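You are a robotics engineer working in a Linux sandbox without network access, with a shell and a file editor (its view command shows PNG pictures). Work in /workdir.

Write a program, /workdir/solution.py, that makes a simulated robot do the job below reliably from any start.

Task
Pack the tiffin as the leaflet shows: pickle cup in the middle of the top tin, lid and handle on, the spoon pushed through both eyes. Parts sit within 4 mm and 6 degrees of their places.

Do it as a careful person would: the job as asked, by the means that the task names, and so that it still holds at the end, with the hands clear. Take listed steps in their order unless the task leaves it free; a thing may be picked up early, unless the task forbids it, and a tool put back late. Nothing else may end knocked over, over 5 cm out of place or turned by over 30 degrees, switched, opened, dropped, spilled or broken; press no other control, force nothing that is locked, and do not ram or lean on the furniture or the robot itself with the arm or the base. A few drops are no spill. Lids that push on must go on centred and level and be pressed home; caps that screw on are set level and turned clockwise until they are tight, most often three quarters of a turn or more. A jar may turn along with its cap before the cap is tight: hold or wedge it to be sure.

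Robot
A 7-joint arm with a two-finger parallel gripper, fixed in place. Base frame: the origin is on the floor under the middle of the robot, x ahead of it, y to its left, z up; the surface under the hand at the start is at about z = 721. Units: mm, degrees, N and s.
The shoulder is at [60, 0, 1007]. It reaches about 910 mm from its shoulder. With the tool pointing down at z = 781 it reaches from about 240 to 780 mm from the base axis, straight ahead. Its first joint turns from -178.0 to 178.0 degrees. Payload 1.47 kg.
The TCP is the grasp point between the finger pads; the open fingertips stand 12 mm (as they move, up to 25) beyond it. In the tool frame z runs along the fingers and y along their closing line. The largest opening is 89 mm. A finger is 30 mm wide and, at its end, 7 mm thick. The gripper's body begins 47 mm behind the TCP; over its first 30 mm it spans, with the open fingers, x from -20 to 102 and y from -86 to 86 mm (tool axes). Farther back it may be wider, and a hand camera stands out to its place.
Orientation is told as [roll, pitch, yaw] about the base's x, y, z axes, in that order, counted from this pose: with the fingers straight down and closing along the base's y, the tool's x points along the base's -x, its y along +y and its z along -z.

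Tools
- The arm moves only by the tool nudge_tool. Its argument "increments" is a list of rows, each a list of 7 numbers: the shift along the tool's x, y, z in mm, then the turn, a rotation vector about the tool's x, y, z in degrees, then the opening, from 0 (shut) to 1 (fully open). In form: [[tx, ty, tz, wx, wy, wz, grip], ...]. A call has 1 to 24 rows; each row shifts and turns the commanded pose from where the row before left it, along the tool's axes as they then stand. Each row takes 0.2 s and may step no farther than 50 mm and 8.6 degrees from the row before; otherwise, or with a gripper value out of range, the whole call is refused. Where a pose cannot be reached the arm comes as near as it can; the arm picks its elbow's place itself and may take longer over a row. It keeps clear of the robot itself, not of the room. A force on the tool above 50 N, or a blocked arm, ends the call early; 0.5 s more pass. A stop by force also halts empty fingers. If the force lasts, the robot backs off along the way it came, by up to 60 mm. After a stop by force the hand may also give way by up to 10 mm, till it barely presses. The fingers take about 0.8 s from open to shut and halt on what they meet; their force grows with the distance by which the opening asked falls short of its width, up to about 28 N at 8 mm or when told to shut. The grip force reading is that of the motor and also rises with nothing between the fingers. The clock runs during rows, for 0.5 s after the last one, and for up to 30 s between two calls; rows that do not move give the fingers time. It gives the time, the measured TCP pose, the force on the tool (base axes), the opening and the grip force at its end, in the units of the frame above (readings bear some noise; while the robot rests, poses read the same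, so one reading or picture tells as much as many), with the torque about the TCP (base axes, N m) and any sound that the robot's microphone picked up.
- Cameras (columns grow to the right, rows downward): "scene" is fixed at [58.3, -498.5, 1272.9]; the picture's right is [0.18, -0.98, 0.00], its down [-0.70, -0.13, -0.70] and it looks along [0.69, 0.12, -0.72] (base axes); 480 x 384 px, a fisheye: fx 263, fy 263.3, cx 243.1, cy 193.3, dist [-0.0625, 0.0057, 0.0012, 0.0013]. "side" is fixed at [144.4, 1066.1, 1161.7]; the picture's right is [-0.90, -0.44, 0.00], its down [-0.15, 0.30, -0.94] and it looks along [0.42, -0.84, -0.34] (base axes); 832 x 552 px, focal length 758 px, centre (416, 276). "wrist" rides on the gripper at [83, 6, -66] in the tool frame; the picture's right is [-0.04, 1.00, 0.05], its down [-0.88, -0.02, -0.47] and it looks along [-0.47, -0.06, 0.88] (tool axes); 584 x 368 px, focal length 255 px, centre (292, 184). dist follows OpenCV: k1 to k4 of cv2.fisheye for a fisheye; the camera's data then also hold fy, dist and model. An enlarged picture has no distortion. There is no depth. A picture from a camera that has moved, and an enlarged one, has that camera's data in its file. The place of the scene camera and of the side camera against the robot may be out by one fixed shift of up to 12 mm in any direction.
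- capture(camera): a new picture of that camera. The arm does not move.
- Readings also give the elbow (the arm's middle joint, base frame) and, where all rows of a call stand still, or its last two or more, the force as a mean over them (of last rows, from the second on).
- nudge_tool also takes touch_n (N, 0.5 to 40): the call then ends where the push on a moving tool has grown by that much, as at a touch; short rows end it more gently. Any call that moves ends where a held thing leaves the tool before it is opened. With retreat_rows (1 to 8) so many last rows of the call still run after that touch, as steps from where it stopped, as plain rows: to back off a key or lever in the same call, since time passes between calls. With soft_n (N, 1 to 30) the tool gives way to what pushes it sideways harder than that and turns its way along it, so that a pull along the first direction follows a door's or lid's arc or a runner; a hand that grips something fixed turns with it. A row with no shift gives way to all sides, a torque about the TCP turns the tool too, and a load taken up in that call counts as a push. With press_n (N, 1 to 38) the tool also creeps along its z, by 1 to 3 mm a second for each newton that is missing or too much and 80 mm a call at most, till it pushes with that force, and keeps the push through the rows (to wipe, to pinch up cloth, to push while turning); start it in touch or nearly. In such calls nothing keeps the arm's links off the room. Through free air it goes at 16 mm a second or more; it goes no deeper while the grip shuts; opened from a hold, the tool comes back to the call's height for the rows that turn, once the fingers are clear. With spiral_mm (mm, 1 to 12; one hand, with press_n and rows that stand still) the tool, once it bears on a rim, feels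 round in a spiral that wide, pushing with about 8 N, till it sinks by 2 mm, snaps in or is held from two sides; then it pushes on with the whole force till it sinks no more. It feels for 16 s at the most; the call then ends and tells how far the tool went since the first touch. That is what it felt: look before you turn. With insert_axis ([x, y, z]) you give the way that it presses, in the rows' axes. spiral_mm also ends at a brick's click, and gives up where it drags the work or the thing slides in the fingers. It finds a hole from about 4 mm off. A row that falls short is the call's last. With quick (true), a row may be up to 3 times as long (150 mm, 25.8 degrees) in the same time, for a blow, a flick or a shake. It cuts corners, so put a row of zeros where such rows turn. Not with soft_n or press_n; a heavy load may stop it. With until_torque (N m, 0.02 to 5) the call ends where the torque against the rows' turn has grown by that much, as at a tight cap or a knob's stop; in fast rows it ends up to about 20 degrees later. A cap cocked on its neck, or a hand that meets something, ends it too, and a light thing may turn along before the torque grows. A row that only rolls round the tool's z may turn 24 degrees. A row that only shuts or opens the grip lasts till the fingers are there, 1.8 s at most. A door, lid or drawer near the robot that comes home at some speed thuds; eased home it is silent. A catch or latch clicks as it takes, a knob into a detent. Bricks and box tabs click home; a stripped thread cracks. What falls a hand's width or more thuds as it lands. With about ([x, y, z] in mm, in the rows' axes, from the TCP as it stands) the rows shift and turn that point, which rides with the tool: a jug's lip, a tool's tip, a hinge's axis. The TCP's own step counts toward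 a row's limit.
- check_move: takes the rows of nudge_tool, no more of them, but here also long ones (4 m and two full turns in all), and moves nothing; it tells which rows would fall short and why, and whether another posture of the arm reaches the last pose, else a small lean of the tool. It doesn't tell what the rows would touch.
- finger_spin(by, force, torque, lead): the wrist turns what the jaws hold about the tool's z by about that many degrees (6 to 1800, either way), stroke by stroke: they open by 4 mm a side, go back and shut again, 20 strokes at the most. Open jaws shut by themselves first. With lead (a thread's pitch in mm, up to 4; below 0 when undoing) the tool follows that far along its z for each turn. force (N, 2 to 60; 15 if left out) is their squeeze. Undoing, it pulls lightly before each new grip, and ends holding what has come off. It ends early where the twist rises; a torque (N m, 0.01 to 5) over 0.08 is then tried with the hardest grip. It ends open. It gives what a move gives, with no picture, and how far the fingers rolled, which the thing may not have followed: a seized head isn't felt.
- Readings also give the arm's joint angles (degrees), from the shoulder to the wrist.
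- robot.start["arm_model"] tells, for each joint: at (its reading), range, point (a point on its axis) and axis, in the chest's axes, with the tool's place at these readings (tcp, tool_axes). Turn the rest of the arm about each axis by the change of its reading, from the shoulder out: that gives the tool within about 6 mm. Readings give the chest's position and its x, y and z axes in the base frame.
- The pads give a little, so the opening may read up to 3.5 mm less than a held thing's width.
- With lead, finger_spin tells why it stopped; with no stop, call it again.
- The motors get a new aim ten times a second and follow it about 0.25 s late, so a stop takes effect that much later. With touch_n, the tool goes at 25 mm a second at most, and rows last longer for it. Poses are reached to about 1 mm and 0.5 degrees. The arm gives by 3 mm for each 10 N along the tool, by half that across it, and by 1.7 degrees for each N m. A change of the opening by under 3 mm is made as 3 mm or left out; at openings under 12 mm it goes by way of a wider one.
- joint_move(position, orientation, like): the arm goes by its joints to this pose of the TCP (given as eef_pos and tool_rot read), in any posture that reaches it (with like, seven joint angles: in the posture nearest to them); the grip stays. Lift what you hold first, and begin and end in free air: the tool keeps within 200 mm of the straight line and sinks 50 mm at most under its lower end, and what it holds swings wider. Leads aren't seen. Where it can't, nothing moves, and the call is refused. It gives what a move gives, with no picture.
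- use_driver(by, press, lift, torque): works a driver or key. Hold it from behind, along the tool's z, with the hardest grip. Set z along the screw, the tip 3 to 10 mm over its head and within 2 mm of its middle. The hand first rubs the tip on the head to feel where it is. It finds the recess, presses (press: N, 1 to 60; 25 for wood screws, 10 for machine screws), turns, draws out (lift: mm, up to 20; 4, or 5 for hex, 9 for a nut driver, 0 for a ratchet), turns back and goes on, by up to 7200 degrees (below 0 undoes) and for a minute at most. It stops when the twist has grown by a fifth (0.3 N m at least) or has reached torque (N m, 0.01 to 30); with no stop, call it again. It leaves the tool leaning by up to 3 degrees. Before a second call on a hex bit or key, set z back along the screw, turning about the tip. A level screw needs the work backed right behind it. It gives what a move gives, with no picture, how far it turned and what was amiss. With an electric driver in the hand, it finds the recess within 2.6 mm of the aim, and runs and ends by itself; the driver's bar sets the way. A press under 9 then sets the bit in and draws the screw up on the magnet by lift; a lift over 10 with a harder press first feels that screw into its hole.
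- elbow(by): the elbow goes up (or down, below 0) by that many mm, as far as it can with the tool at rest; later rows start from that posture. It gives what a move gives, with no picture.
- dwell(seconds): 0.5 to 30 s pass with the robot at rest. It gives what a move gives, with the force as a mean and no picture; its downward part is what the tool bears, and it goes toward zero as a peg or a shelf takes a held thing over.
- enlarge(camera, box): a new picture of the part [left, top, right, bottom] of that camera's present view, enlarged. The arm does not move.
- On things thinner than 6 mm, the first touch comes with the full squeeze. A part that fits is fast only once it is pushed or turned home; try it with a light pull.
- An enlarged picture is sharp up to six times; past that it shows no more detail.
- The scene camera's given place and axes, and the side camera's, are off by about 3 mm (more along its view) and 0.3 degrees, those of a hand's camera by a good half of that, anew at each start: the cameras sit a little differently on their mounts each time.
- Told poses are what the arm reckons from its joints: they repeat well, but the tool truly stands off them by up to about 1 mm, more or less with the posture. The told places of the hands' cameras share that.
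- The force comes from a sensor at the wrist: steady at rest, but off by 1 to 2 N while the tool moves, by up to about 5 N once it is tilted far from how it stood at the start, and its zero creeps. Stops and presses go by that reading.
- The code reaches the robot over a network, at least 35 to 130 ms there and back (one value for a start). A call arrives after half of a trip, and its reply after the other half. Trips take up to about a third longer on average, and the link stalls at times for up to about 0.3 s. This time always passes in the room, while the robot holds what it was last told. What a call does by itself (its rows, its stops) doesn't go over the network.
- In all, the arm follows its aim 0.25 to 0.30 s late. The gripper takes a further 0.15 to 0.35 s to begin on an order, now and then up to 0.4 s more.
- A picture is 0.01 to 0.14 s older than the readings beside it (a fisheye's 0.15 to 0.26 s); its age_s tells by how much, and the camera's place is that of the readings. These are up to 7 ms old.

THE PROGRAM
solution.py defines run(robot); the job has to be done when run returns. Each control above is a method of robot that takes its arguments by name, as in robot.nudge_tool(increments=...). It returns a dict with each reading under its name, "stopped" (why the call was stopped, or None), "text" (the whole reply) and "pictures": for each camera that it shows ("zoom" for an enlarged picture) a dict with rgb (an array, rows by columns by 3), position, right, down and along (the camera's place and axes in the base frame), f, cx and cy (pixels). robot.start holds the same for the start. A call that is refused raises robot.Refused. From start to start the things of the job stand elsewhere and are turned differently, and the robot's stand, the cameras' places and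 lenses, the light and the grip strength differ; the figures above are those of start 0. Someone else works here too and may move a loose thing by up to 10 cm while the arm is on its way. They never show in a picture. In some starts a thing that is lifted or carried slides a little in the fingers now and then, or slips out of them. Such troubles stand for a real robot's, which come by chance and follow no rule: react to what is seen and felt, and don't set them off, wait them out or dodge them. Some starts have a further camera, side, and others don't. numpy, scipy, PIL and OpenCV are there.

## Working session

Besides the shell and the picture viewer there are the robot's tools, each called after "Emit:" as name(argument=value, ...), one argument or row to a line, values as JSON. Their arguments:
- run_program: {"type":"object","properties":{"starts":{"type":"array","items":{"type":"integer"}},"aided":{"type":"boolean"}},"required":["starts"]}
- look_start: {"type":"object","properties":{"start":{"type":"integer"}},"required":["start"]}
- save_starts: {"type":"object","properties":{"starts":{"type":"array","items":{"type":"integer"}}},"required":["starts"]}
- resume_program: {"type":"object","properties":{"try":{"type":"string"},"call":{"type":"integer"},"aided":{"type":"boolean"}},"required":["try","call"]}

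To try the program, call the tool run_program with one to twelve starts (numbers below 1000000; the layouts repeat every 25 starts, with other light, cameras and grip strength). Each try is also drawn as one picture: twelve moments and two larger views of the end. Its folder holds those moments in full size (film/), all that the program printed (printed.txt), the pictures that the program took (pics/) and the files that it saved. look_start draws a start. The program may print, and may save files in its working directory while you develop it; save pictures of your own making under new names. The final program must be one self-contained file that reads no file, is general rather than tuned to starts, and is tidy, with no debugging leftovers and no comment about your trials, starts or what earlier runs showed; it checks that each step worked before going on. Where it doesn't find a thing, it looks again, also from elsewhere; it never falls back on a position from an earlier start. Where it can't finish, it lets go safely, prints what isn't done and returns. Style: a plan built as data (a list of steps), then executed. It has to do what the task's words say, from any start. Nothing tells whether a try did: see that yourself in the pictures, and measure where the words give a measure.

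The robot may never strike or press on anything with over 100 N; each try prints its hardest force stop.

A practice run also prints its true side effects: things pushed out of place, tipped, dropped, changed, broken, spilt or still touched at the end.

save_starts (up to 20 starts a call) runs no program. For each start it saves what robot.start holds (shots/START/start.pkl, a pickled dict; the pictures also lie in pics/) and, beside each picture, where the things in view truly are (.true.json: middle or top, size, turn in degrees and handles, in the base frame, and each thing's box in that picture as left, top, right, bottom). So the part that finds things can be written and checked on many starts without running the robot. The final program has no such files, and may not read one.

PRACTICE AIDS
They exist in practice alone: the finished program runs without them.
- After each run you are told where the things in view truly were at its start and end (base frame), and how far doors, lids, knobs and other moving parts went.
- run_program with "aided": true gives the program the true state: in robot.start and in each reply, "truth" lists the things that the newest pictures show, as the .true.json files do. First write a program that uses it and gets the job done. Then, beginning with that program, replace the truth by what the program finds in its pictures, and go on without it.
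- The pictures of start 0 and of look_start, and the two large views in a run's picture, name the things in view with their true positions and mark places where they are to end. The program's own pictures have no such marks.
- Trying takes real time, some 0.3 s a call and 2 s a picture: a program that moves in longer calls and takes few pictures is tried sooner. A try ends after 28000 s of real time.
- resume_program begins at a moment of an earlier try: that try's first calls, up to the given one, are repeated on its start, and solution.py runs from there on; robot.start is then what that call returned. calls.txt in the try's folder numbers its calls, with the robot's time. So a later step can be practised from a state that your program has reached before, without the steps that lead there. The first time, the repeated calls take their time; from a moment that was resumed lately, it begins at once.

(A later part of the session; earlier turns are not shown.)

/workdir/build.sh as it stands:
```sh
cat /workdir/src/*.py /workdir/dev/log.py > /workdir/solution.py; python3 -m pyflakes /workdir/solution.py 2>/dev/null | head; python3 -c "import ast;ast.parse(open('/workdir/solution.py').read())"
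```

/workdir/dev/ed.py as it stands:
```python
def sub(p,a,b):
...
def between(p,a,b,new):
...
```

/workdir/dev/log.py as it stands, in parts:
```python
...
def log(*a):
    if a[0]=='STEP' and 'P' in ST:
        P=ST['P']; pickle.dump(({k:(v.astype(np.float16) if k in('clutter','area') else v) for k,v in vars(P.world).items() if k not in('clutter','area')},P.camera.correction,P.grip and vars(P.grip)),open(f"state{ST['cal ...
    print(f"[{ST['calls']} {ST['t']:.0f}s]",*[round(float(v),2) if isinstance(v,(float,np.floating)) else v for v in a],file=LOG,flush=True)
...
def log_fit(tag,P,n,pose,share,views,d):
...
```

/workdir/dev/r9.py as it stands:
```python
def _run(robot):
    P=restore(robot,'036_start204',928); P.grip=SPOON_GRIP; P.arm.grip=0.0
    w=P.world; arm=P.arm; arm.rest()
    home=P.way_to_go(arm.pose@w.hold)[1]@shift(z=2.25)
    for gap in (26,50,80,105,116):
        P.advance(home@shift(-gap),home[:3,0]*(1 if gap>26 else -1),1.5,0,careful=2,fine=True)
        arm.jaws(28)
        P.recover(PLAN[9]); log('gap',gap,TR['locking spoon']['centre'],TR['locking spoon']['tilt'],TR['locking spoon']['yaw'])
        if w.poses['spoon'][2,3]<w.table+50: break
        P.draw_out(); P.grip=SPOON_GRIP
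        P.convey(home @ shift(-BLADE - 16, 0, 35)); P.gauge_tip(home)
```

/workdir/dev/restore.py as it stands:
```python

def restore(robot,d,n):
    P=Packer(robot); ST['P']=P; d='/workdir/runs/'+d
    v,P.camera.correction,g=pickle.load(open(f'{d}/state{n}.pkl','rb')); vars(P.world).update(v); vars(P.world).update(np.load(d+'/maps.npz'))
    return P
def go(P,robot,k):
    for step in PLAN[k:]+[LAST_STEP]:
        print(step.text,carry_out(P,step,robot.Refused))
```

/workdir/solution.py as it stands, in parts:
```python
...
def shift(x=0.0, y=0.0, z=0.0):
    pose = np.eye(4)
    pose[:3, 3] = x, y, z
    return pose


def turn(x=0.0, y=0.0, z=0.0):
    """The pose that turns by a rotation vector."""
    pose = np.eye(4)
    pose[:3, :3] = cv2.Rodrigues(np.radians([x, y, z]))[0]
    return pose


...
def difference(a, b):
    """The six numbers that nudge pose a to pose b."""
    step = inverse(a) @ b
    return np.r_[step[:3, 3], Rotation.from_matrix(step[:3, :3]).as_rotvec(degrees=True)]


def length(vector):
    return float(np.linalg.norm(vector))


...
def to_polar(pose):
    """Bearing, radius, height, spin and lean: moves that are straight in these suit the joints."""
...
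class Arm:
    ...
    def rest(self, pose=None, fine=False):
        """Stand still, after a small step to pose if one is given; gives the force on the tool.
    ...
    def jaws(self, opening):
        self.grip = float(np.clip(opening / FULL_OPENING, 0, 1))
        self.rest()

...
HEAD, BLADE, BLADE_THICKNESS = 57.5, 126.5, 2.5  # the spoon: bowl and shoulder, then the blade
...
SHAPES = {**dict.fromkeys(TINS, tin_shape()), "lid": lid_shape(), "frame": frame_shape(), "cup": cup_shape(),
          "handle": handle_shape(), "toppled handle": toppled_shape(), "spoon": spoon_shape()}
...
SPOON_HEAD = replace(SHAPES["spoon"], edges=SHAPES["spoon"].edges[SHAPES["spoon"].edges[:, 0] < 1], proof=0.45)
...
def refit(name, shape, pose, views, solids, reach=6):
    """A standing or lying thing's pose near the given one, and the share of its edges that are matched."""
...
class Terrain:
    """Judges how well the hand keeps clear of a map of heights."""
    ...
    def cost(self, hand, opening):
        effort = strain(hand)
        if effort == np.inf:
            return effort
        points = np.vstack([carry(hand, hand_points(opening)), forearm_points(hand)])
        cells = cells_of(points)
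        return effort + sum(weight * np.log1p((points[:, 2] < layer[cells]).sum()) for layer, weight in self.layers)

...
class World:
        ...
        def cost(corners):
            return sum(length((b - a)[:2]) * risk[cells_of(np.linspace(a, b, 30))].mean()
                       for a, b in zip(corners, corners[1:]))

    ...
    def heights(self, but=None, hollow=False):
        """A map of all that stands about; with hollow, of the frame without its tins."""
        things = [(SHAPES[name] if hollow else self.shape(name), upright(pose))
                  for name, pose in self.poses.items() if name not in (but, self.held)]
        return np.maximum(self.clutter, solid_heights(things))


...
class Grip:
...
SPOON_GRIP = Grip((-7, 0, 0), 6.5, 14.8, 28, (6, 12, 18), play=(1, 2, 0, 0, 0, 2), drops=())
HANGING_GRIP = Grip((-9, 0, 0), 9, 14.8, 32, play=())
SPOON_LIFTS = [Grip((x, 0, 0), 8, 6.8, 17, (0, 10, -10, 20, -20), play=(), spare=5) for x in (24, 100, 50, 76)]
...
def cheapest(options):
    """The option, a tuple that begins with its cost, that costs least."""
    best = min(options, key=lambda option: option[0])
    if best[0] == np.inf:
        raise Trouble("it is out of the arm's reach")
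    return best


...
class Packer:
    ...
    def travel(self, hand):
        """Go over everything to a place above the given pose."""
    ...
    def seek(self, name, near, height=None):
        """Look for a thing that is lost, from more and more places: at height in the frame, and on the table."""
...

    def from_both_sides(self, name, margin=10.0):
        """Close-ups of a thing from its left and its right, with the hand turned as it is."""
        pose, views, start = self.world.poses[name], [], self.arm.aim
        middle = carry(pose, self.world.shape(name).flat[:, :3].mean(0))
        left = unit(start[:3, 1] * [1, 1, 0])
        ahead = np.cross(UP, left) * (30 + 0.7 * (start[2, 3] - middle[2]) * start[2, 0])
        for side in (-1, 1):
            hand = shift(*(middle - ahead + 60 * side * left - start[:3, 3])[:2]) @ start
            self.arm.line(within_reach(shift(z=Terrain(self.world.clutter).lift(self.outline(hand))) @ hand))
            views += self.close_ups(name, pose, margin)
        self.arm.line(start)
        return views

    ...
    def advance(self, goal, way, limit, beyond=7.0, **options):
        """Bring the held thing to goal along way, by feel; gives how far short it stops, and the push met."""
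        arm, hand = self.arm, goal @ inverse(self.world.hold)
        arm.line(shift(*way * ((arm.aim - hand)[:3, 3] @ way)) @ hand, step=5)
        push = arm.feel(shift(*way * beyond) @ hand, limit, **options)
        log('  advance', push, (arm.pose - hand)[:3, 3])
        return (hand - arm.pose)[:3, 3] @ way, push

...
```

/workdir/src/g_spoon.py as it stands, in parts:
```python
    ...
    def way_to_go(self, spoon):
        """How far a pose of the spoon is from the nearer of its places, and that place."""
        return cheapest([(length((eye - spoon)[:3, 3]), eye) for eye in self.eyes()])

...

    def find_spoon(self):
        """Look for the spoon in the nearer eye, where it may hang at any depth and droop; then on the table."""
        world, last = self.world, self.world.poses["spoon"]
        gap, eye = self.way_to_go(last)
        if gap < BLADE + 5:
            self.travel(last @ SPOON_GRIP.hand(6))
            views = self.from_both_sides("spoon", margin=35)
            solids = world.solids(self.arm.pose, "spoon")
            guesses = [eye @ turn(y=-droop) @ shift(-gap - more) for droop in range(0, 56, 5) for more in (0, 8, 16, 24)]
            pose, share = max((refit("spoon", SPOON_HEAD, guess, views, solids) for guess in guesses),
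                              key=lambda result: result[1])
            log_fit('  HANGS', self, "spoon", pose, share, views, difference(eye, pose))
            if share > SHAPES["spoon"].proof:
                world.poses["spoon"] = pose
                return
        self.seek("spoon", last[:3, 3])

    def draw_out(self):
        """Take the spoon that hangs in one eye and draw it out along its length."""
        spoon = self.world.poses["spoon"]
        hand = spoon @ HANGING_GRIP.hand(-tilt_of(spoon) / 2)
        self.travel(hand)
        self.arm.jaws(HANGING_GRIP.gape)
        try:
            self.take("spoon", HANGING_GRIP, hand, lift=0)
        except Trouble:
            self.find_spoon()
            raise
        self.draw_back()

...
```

View /workdir/runs/041_start204/f01.jpg

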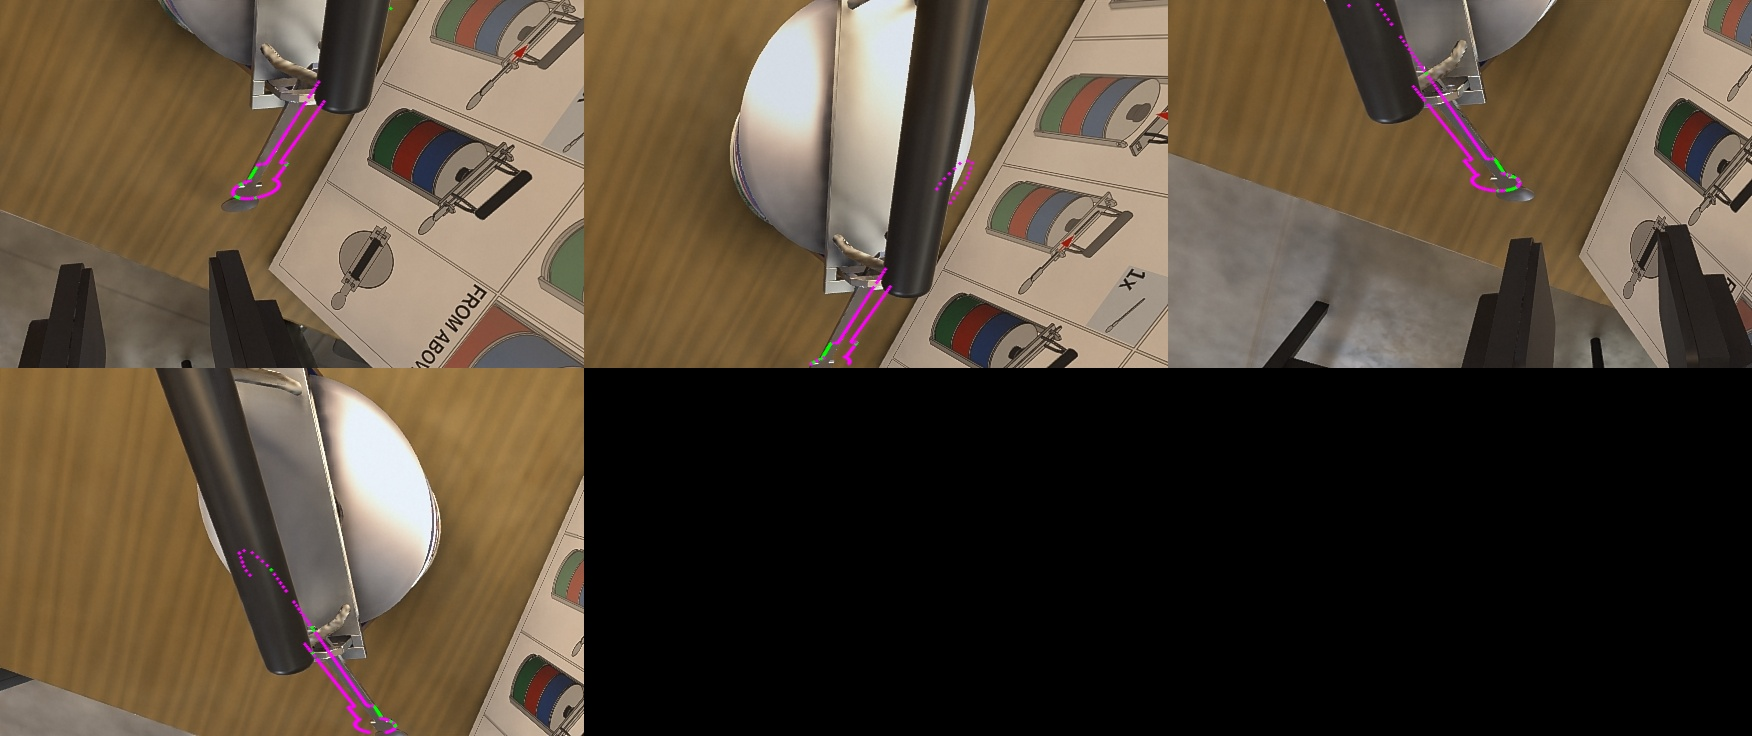

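View /workdir/runs/041_start204/film.png

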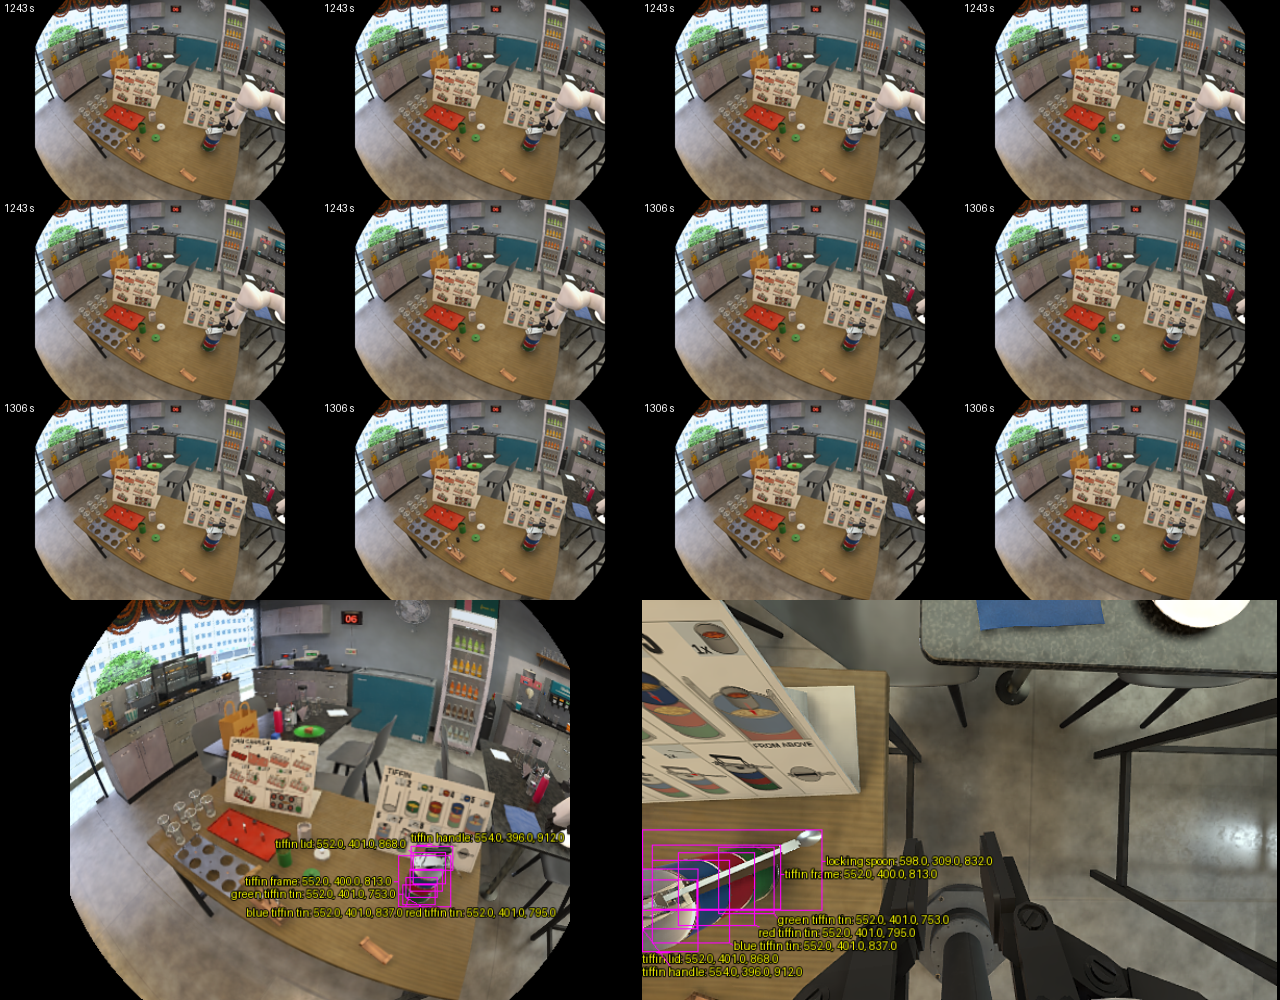

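```bash
cd /workdir/dev && cat ed.py && cat > e1.py <<'EOF'
from ed import *
between('g_spoon','    def find_spoon(self):','        self.travel(hand)\n        self.arm.jaws(HANGING','''    def find_spoon(self):
        """Look for the spoon in the nearer eye, where it may hang at any depth and droop; then on the table."""
        world, last = self.world, self.world.poses["spoon"]
        gap, eye = self.way_to_go(last)
        if gap < BLADE + 5:
            self.travel(last @ SPOON_GRIP.hand(6))
            views = self.from_both_sides("spoon", eye @ turn(y=-20) @ shift(-100), margin=50)
            solids = world.solids(self.arm.pose, "spoon")
            guesses = [eye @ turn(y=-droop) @ shift(-out) for droop in range(0, 61, 6) for out in range(0, 121, 8)]
            pose, share = max((refit("spoon", SPOON_HEAD, guess, views, solids) for guess in guesses),
                              key=lambda result: result[1])
            log_fit('  HANGS', self, "spoon", pose, share, views, difference(eye, pose))
            if share > SHAPES["spoon"].proof:
                world.poses["spoon"] = pose
                return
        self.seek("spoon", last[:3, 3])

    def draw_out(self):
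        """Take the spoon that hangs in one eye and draw it out along its length."""
        spoon, terrain = self.world.poses["spoon"], Terrain(self.world.heights(but="spoon"))
        hands = [spoon @ HANGING_GRIP.hand(*way) for way in product(HANGING_GRIP.leans, (0, 180))]
        _, hand = cheapest([(terrain.cost(hand, HANGING_GRIP.gape), hand) for hand in hands])
        log('draw out', _, to_polar(hand))
''')
sub('f_skills','HANGING_GRIP = Grip((-9, 0, 0), 9, 14.8, 32, play=())','HANGING_GRIP = Grip((-9, 0, 0), 9, 14.8, 32, (0, 12, -12, 24, -24), play=())')
sub('f_skills','''    def from_both_sides(self, name, margin=10.0):
        """Close-ups of a thing from its left and its right, with the hand turned as it is."""
        pose, views, start = self.world.poses[name], [], self.arm.aim
''','''    def from_both_sides(self, name, pose=None, margin=10.0):
        """Close-ups of a thing from its left and its right, with the hand turned as it is."""
        pose, views, start = self.world.poses[name] if pose is None else pose, [], self.arm.aim
''')
EOF
python3 e1.py && cd .. && sed -n '/def find_spoon/,/def stand_up/p' src/g_spoon.py && cat src/*.py dev/log.py dev/restore.py dev/r9.py > solution.py
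```

```text
def sub(p,a,b):
    p='/workdir/src/'+p.removesuffix('.py')+'.py'; s=open(p).read(); assert s.count(a)==1,(p,a,s.count(a)); open(p,'w').write(s.replace(a,b))
def between(p,a,b,new):
    p='/workdir/src/'+p.removesuffix('.py')+'.py'; s=open(p).read(); i=s.index(a); j=s.index(b,i) if b else len(s); open(p,'w').write(s[:i]+new+s[j:])
    def find_spoon(self):
        """Look for the spoon in the nearer eye, where it may hang at any depth and droop; then on the table."""
        world, last = self.world, self.world.poses["spoon"]
        gap, eye = self.way_to_go(last)
        if gap < BLADE + 5:
            self.travel(last @ SPOON_GRIP.hand(6))
            views = self.from_both_sides("spoon", eye @ turn(y=-20) @ shift(-100), margin=50)
            solids = world.solids(self.arm.pose, "spoon")
            guesses = [eye @ turn(y=-droop) @ shift(-out) for droop in range(0, 61, 6) for out in range(0, 121, 8)]
            pose, share = max((refit("spoon", SPOON_HEAD, guess, views, solids) for guess in guesses),
                              key=lambda result: result[1])
            log_fit('  HANGS', self, "spoon", pose, share, views, difference(eye, pose))
            if share > SHAPES["spoon"].proof:
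                world.poses["spoon"] = pose
                return
        self.seek("spoon", last[:3, 3])

    def draw_out(self):
        """Take the spoon that hangs in one eye and draw it out along its length."""
        spoon, terrain = self.world.poses["spoon"], Terrain(self.world.heights(but="spoon"))
        hands = [spoon @ HANGING_GRIP.hand(*way) for way in product(HANGING_GRIP.leans, (0, 180))]
        _, hand = cheapest([(terrain.cost(hand, HANGING_GRIP.gape), hand) for hand in hands])
        log('draw out', _, to_polar(hand))
        self.travel(hand)
        self.arm.jaws(HANGING_GRIP.gape)
        try:
            self.take("spoon", HANGING_GRIP, hand, lift=0)
        except Trouble:
            self.find_spoon()
            raise
        self.draw_back()

    def stand_up(self, name="toppled handle"):
```

```bash
cd /workdir/dev && cat > e1.py <<'EOF'
from ed import *
sub('g_spoon','self.travel(last @ SPOON_GRIP.hand(6))','self.travel(eye @ shift(-70) @ SPOON_GRIP.hand(6))')
EOF
python3 e1.py && cd .. && cat src/*.py dev/log.py dev/restore.py dev/r9.py > solution.py
```

```text
(no output)
```

Emit:
resume_program(
  try="036_start204",
  call=928,
  aided=true,
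)

```text
start 204: the program ran to its end; ended at 1306 s after 41 calls; force stops 0; side effects: none; picture: runs/042_start204/film.png
truly, at the start (base frame, mm): tiffin frame middle [552.0, 400.0, 813.0], turned -63.0 degrees; green tiffin tin middle [386.0, 635.0, 749.0], turned 135.0 degrees; red tiffin tin middle [458.0, 236.0, 749.0], turned 161.0 degrees; blue tiffin tin middle [530.0, 604.0, 749.0], turned -172.0 degrees; pickle cup middle [461.0, 375.0, 738.0], turned 99.0 degrees; tiffin lid middle [294.0, 291.0, 738.0], turned 62.0 degrees; tiffin handle middle [382.0, 427.0, 754.0], turned -90.0 degrees; locking spoon middle [311.0, 474.0, 730.0], turned -77.0 degrees; spoon rest middle [306.0, 466.0, 734.0], turned -113.0 degrees
truly, at the end (base frame, mm): tiffin frame middle [552.0, 400.0, 813.0], turned -63.0 degrees; green tiffin tin middle [552.0, 401.0, 753.0], turned -138.0 degrees; red tiffin tin middle [552.0, 401.0, 795.0], turned -132.0 degrees; blue tiffin tin middle [552.0, 401.0, 837.0], turned 141.0 degrees; tiffin lid middle [552.0, 401.0, 868.0], turned 110.0 degrees; tiffin handle middle [553.0, 395.0, 912.0], turned -63.0 degrees; locking spoon middle [602.0, 305.0, 825.0], turned -61.0 degrees
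```

```bash
cd /workdir && ./last 50
```

```text
[9 1258s] LOST spoon 28.1 [589.01 327.41 890.4 ]
[19 1268s] HANGS spoon 0.7 [-77. -2.1 -86.53 -0.46 -47.72 1.73] err [-0.1 -0.1 1.1] 0.5 tilt 49 f01.jpg
[34 1290s] UNWIND [6.4, 0.1, 53.4, 113.1, -0.2, 38.8, 0.2]
[41 1306s] SOUGHT spoon [606.17 314.41 752.06] err [ -7.8 30.9 -48.6] -3.8 tilt 49
[41 1306s] gap 26 [602.0, 305.0, 825.0] 49 -61.0
[41 1306s] END cpu 26.88
```

```bash
cd /workdir/dev && cat > e1.py <<'EOF'
from ed import *
sub('g_spoon','''            if share > SHAPES["spoon"].proof:
                world.poses["spoon"] = pose
                return''','''            if share > SPOON_HEAD.proof + 0.1:
                world.poses["spoon"] = pose
                return''')
EOF
python3 e1.py && cd .. && cat src/*.py dev/log.py dev/restore.py dev/r9.py > solution.py
```

```text
(no output)
```

Emit:
resume_program(
  try="036_start204",
  call=928,
  aided=true,
)

```text
start 204: the program ran to its end; ended at 1649 s after 224 calls; force stops 0; side effects: tiffin spoon is still touched; picture: runs/043_start204/film.png
truly, at the start (base frame, mm): tiffin frame middle [552.0, 400.0, 813.0], turned -63.0 degrees; green tiffin tin middle [386.0, 635.0, 749.0], turned 135.0 degrees; red tiffin tin middle [458.0, 236.0, 749.0], turned 161.0 degrees; blue tiffin tin middle [530.0, 604.0, 749.0], turned -172.0 degrees; pickle cup middle [461.0, 375.0, 738.0], turned 99.0 degrees; tiffin lid middle [294.0, 291.0, 738.0], turned 62.0 degrees; tiffin handle middle [382.0, 427.0, 754.0], turned -90.0 degrees; locking spoon middle [311.0, 474.0, 730.0], turned -77.0 degrees; spoon rest middle [306.0, 466.0, 734.0], turned -113.0 degrees
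truly, at the end (base frame, mm): tiffin frame middle [552.0, 400.0, 813.0], turned -63.0 degrees; green tiffin tin middle [552.0, 401.0, 753.0], turned -138.0 degrees; red tiffin tin middle [552.0, 401.0, 795.0], turned -132.0 degrees; blue tiffin tin middle [552.0, 401.0, 837.0], turned 141.0 degrees; tiffin lid middle [552.0, 401.0, 868.0], turned 110.0 degrees; tiffin handle middle [551.0, 401.0, 911.0], turned -63.0 degrees; locking spoon middle [615.0, 277.0, 889.0], turned -63.0 degrees; leaflet middle [781.0, 415.0, 857.0], turned -89.0 degrees; spoon rest middle [306.0, 466.0, 734.0], turned -113.0 degrees
CRASH
```

```bash
cd /workdir && ./last 50
```

```text
[10 1265s] LOST spoon 28.1 [588.95 327.39 889.7 ]
[20 1276s] HANGS spoon 0.76 [-72.14 0.63 -81.62 -0.18 -47.66 0.22] err [-0.1 0.8 -0.4] 0.3 tilt 48 f01.jpg
[20 1276s] gap 26 [598.0, 308.0, 831.0] 48 -63.0
[20 1276s] draw out 7.92 [ 26.25 619.45 818.13 89.13 23.67 0.11]
[34 1318s] take: short by -0.33
[40 1328s] hold2 spoon 0.84 [ 0.74 -0.24 0. 0. 0. -0.46] err [ 0.3 0.2 -0.3] -0.6 tilt 1 f02.jpg
[68 1369s] advance [ 0.54 0.17 -0. ] [ 0.13 -0.09 -3.49]
[77 1386s] LOST spoon 28.1 [599.42 306.48 890.43]
[88 1402s] HANGS spoon 0.76 [-65.28 0.55 -72.74 -0.62 -47.73 0.67] err [0.5 0.7 0.4] 0.2 tilt 48 f03.jpg
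[88 1402s] gap 50 [594.0, 314.0, 839.0] 48 -62.0
[88 1402s] draw out 7.95 [ 26.88 619.42 826.99 89.42 23.73 -0.6 ]
[102 1444s] take: short by -0.09
[108 1455s] hold2 spoon 0.83 [-0.91 -0.2 -0. -0. 0. -0.21] err [ 0.6 0.6 -0.1] -0.1 tilt 4 f04.jpg
[141 1503s] advance [ 0.49 -0.04 -0.06] [ 0.16 -0.03 -8.76]
[150 1518s] LOST spoon 28.1 [612.83 280.04 890.89]
[161 1535s] HANGS spoon 0.82 [-69.94 0.62 -78.43 -0.15 -47.62 0.12] err [-0.1 0.7 -0.3] 0.2 tilt 48 f05.jpg
[161 1535s] gap 80 [597.0, 310.0, 834.0] 48 -63.0
[161 1535s] draw out 7.91 [ 26.45 619.42 821.33 89.43 23.62 0.05]
[175 1576s] take: short by -0.13
[181 1587s] hold2 spoon 0.86 [ 0.27 -0.6 -0. 0. 0. 0.15] err [ 0.1 0.2 -1.3] -0.1 tilt 1 f06.jpg
[224 1649s] CRASH Traceback (most recent call last):
 File "solution.py", line 1813, in run
 try: _run(Spy(robot))
 ~~~~^^^^^^^^^^^^
 File "solution.py", line 1835, in _run
 ~~~~~~~~~~~^^^^^^
 File "solution.py", line 1586, in gauge_tip
 raise Trouble("the spoon's tip does not meet the post")
<run_path>.Trouble: the spoon's tip does not meet the post

[224 1649s] END cpu 34.58
```

```bash
cd /workdir && cat > dev/r9.py <<'EOF'
def _run(robot):
    P=restore(robot,'036_start204',928); P.grip=SPOON_GRIP; P.arm.grip=0.0
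    w=P.world; arm=P.arm; arm.rest()
    home=P.way_to_go(arm.pose@w.hold)[1]@shift(z=2.25)
    P.advance(home@shift(-108),home[:3,0],1.5,0,careful=2,fine=True)
    arm.jaws(28)
    go(P,robot,9)
EOF
cat src/*.py dev/log.py dev/restore.py dev/r9.py > solution.py
```

```text
(no output)
```

Emit:
resume_program(
  try="036_start204",
  call=928,
  aided=true,
)

```text
start 204: the program ran to its end; ended at 1525 s after 209 calls; force stops 0; side effects: none; picture: runs/044_start204/film.png
truly, at the start (base frame, mm): tiffin frame middle [552.0, 400.0, 813.0], turned -63.0 degrees; green tiffin tin middle [386.0, 635.0, 749.0], turned 135.0 degrees; red tiffin tin middle [458.0, 236.0, 749.0], turned 161.0 degrees; blue tiffin tin middle [530.0, 604.0, 749.0], turned -172.0 degrees; pickle cup middle [461.0, 375.0, 738.0], turned 99.0 degrees; tiffin lid middle [294.0, 291.0, 738.0], turned 62.0 degrees; tiffin handle middle [382.0, 427.0, 754.0], turned -90.0 degrees; locking spoon middle [311.0, 474.0, 730.0], turned -77.0 degrees; spoon rest middle [306.0, 466.0, 734.0], turned -113.0 degrees
truly, at the end (base frame, mm): tiffin frame middle [552.0, 400.0, 813.0], turned -63.0 degrees; green tiffin tin middle [552.0, 401.0, 753.0], turned -138.0 degrees; red tiffin tin middle [552.0, 401.0, 795.0], turned -132.0 degrees; blue tiffin tin middle [552.0, 401.0, 837.0], turned 141.0 degrees; tiffin lid middle [552.0, 401.0, 868.0], turned 110.0 degrees; tiffin handle middle [551.0, 399.0, 911.0], turned -63.0 degrees; locking spoon middle [561.0, 382.0, 885.0], turned -63.0 degrees; leaflet middle [781.0, 415.0, 857.0], turned -89.0 degrees
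spoon through both eyes True
spoon pushed home True
hand clear True
```

```bash
cd /workdir && ./last 50
```

```text
[14 1267s] SOUND heard: thud
[14 1267s] STEP spoon through both eyes
[15 1268s] LOST spoon 28.1 [625.71 254.61 890.6 ]
[25 1279s] HANGS spoon 0.22 [-80.19 -8.41 -27.63 3.04 -18.04 -15.44] err [-16.7 49.7 132.6] -14.5 tilt 1 f01.jpg
[35 1297s] SOUGHT spoon [637.74 234.61 729.53] err [0.1 0.9 1.5] -0.3 tilt 1
[45 1310s] track frame 0.87 [-0.19 -0.12 -0.12 0. 0. 0.06] err [ 0.4 -0. -0.3] 0.0 tilt 0 f02.jpg
[45 1310s] pick spoon cost 14.53 (-7, 0, 0) [ 21.33 624.07 749.43 -93.39 4.01 0.44] 550.29
[58 1320s] track spoon 0.99 [-0.59 -0.01 0.11 0.17 -0.91 0.01] err [0.4 0.4 1.7] -0.3 tilt 1 f03.jpg
[64 1335s] track spoon 1.0 [ 0.1 0.69 0. 0. 0. -0.05] err [-0.3 0.2 1.7] -0.3 tilt 1 f04.jpg
[74 1348s] take: short by 1.57
[78 1352s] hold2 spoon 1.0 [ 0.08 -0.02 0. 0. 0. 0.11] err [ 0.3 -0.2 1.5] -0.2 tilt 1 f05.jpg
[78 1352s] thread [3, -1]
[82 1360s] hold2 spoon 0.85 [ 1.3 -0.12 0. 0. -0. 0.09] err [-0.5 2.1 13.5] 0.3 tilt 9 f06.jpg
[87 1368s] advance [ 0.86 0.23 -0.17] [-0.33 0.18 19.59]
[140 1440s] confirm spoon 0.89 [-11.89 0.07 0.01 0.32 -0.73 0.23] err [ 0.9 -0. 0.5] 0.1 tilt 0 f07.jpg
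[140 1440s] STEP spoon pushed home
[157 1454s] confirm spoon 0.88 [-12.07 0.12 -0.07 0.52 -0.59 0.24] err [ 1. -0.1 0.4] 0.2 tilt 0 f08.jpg
[157 1454s] UNWIND [-14.5, 42.6, 55.6, 71.5, -18.4, 79.7, -82.3]
[189 1504s] push [-2.43 -0.97 0.06] 12.71 12.07
[207 1521s] confirm spoon 0.9 [ 0.59 -0.18 0.2 0.28 0.18 -0.04] err [0.4 0.3 0.7] -0.1 tilt 0 f09.jpg
[207 1521s] STEP hand clear
[209 1525s] END cpu 17.53
```

```bash
cd /workdir && sh build.sh
```

```text
(no output)
```

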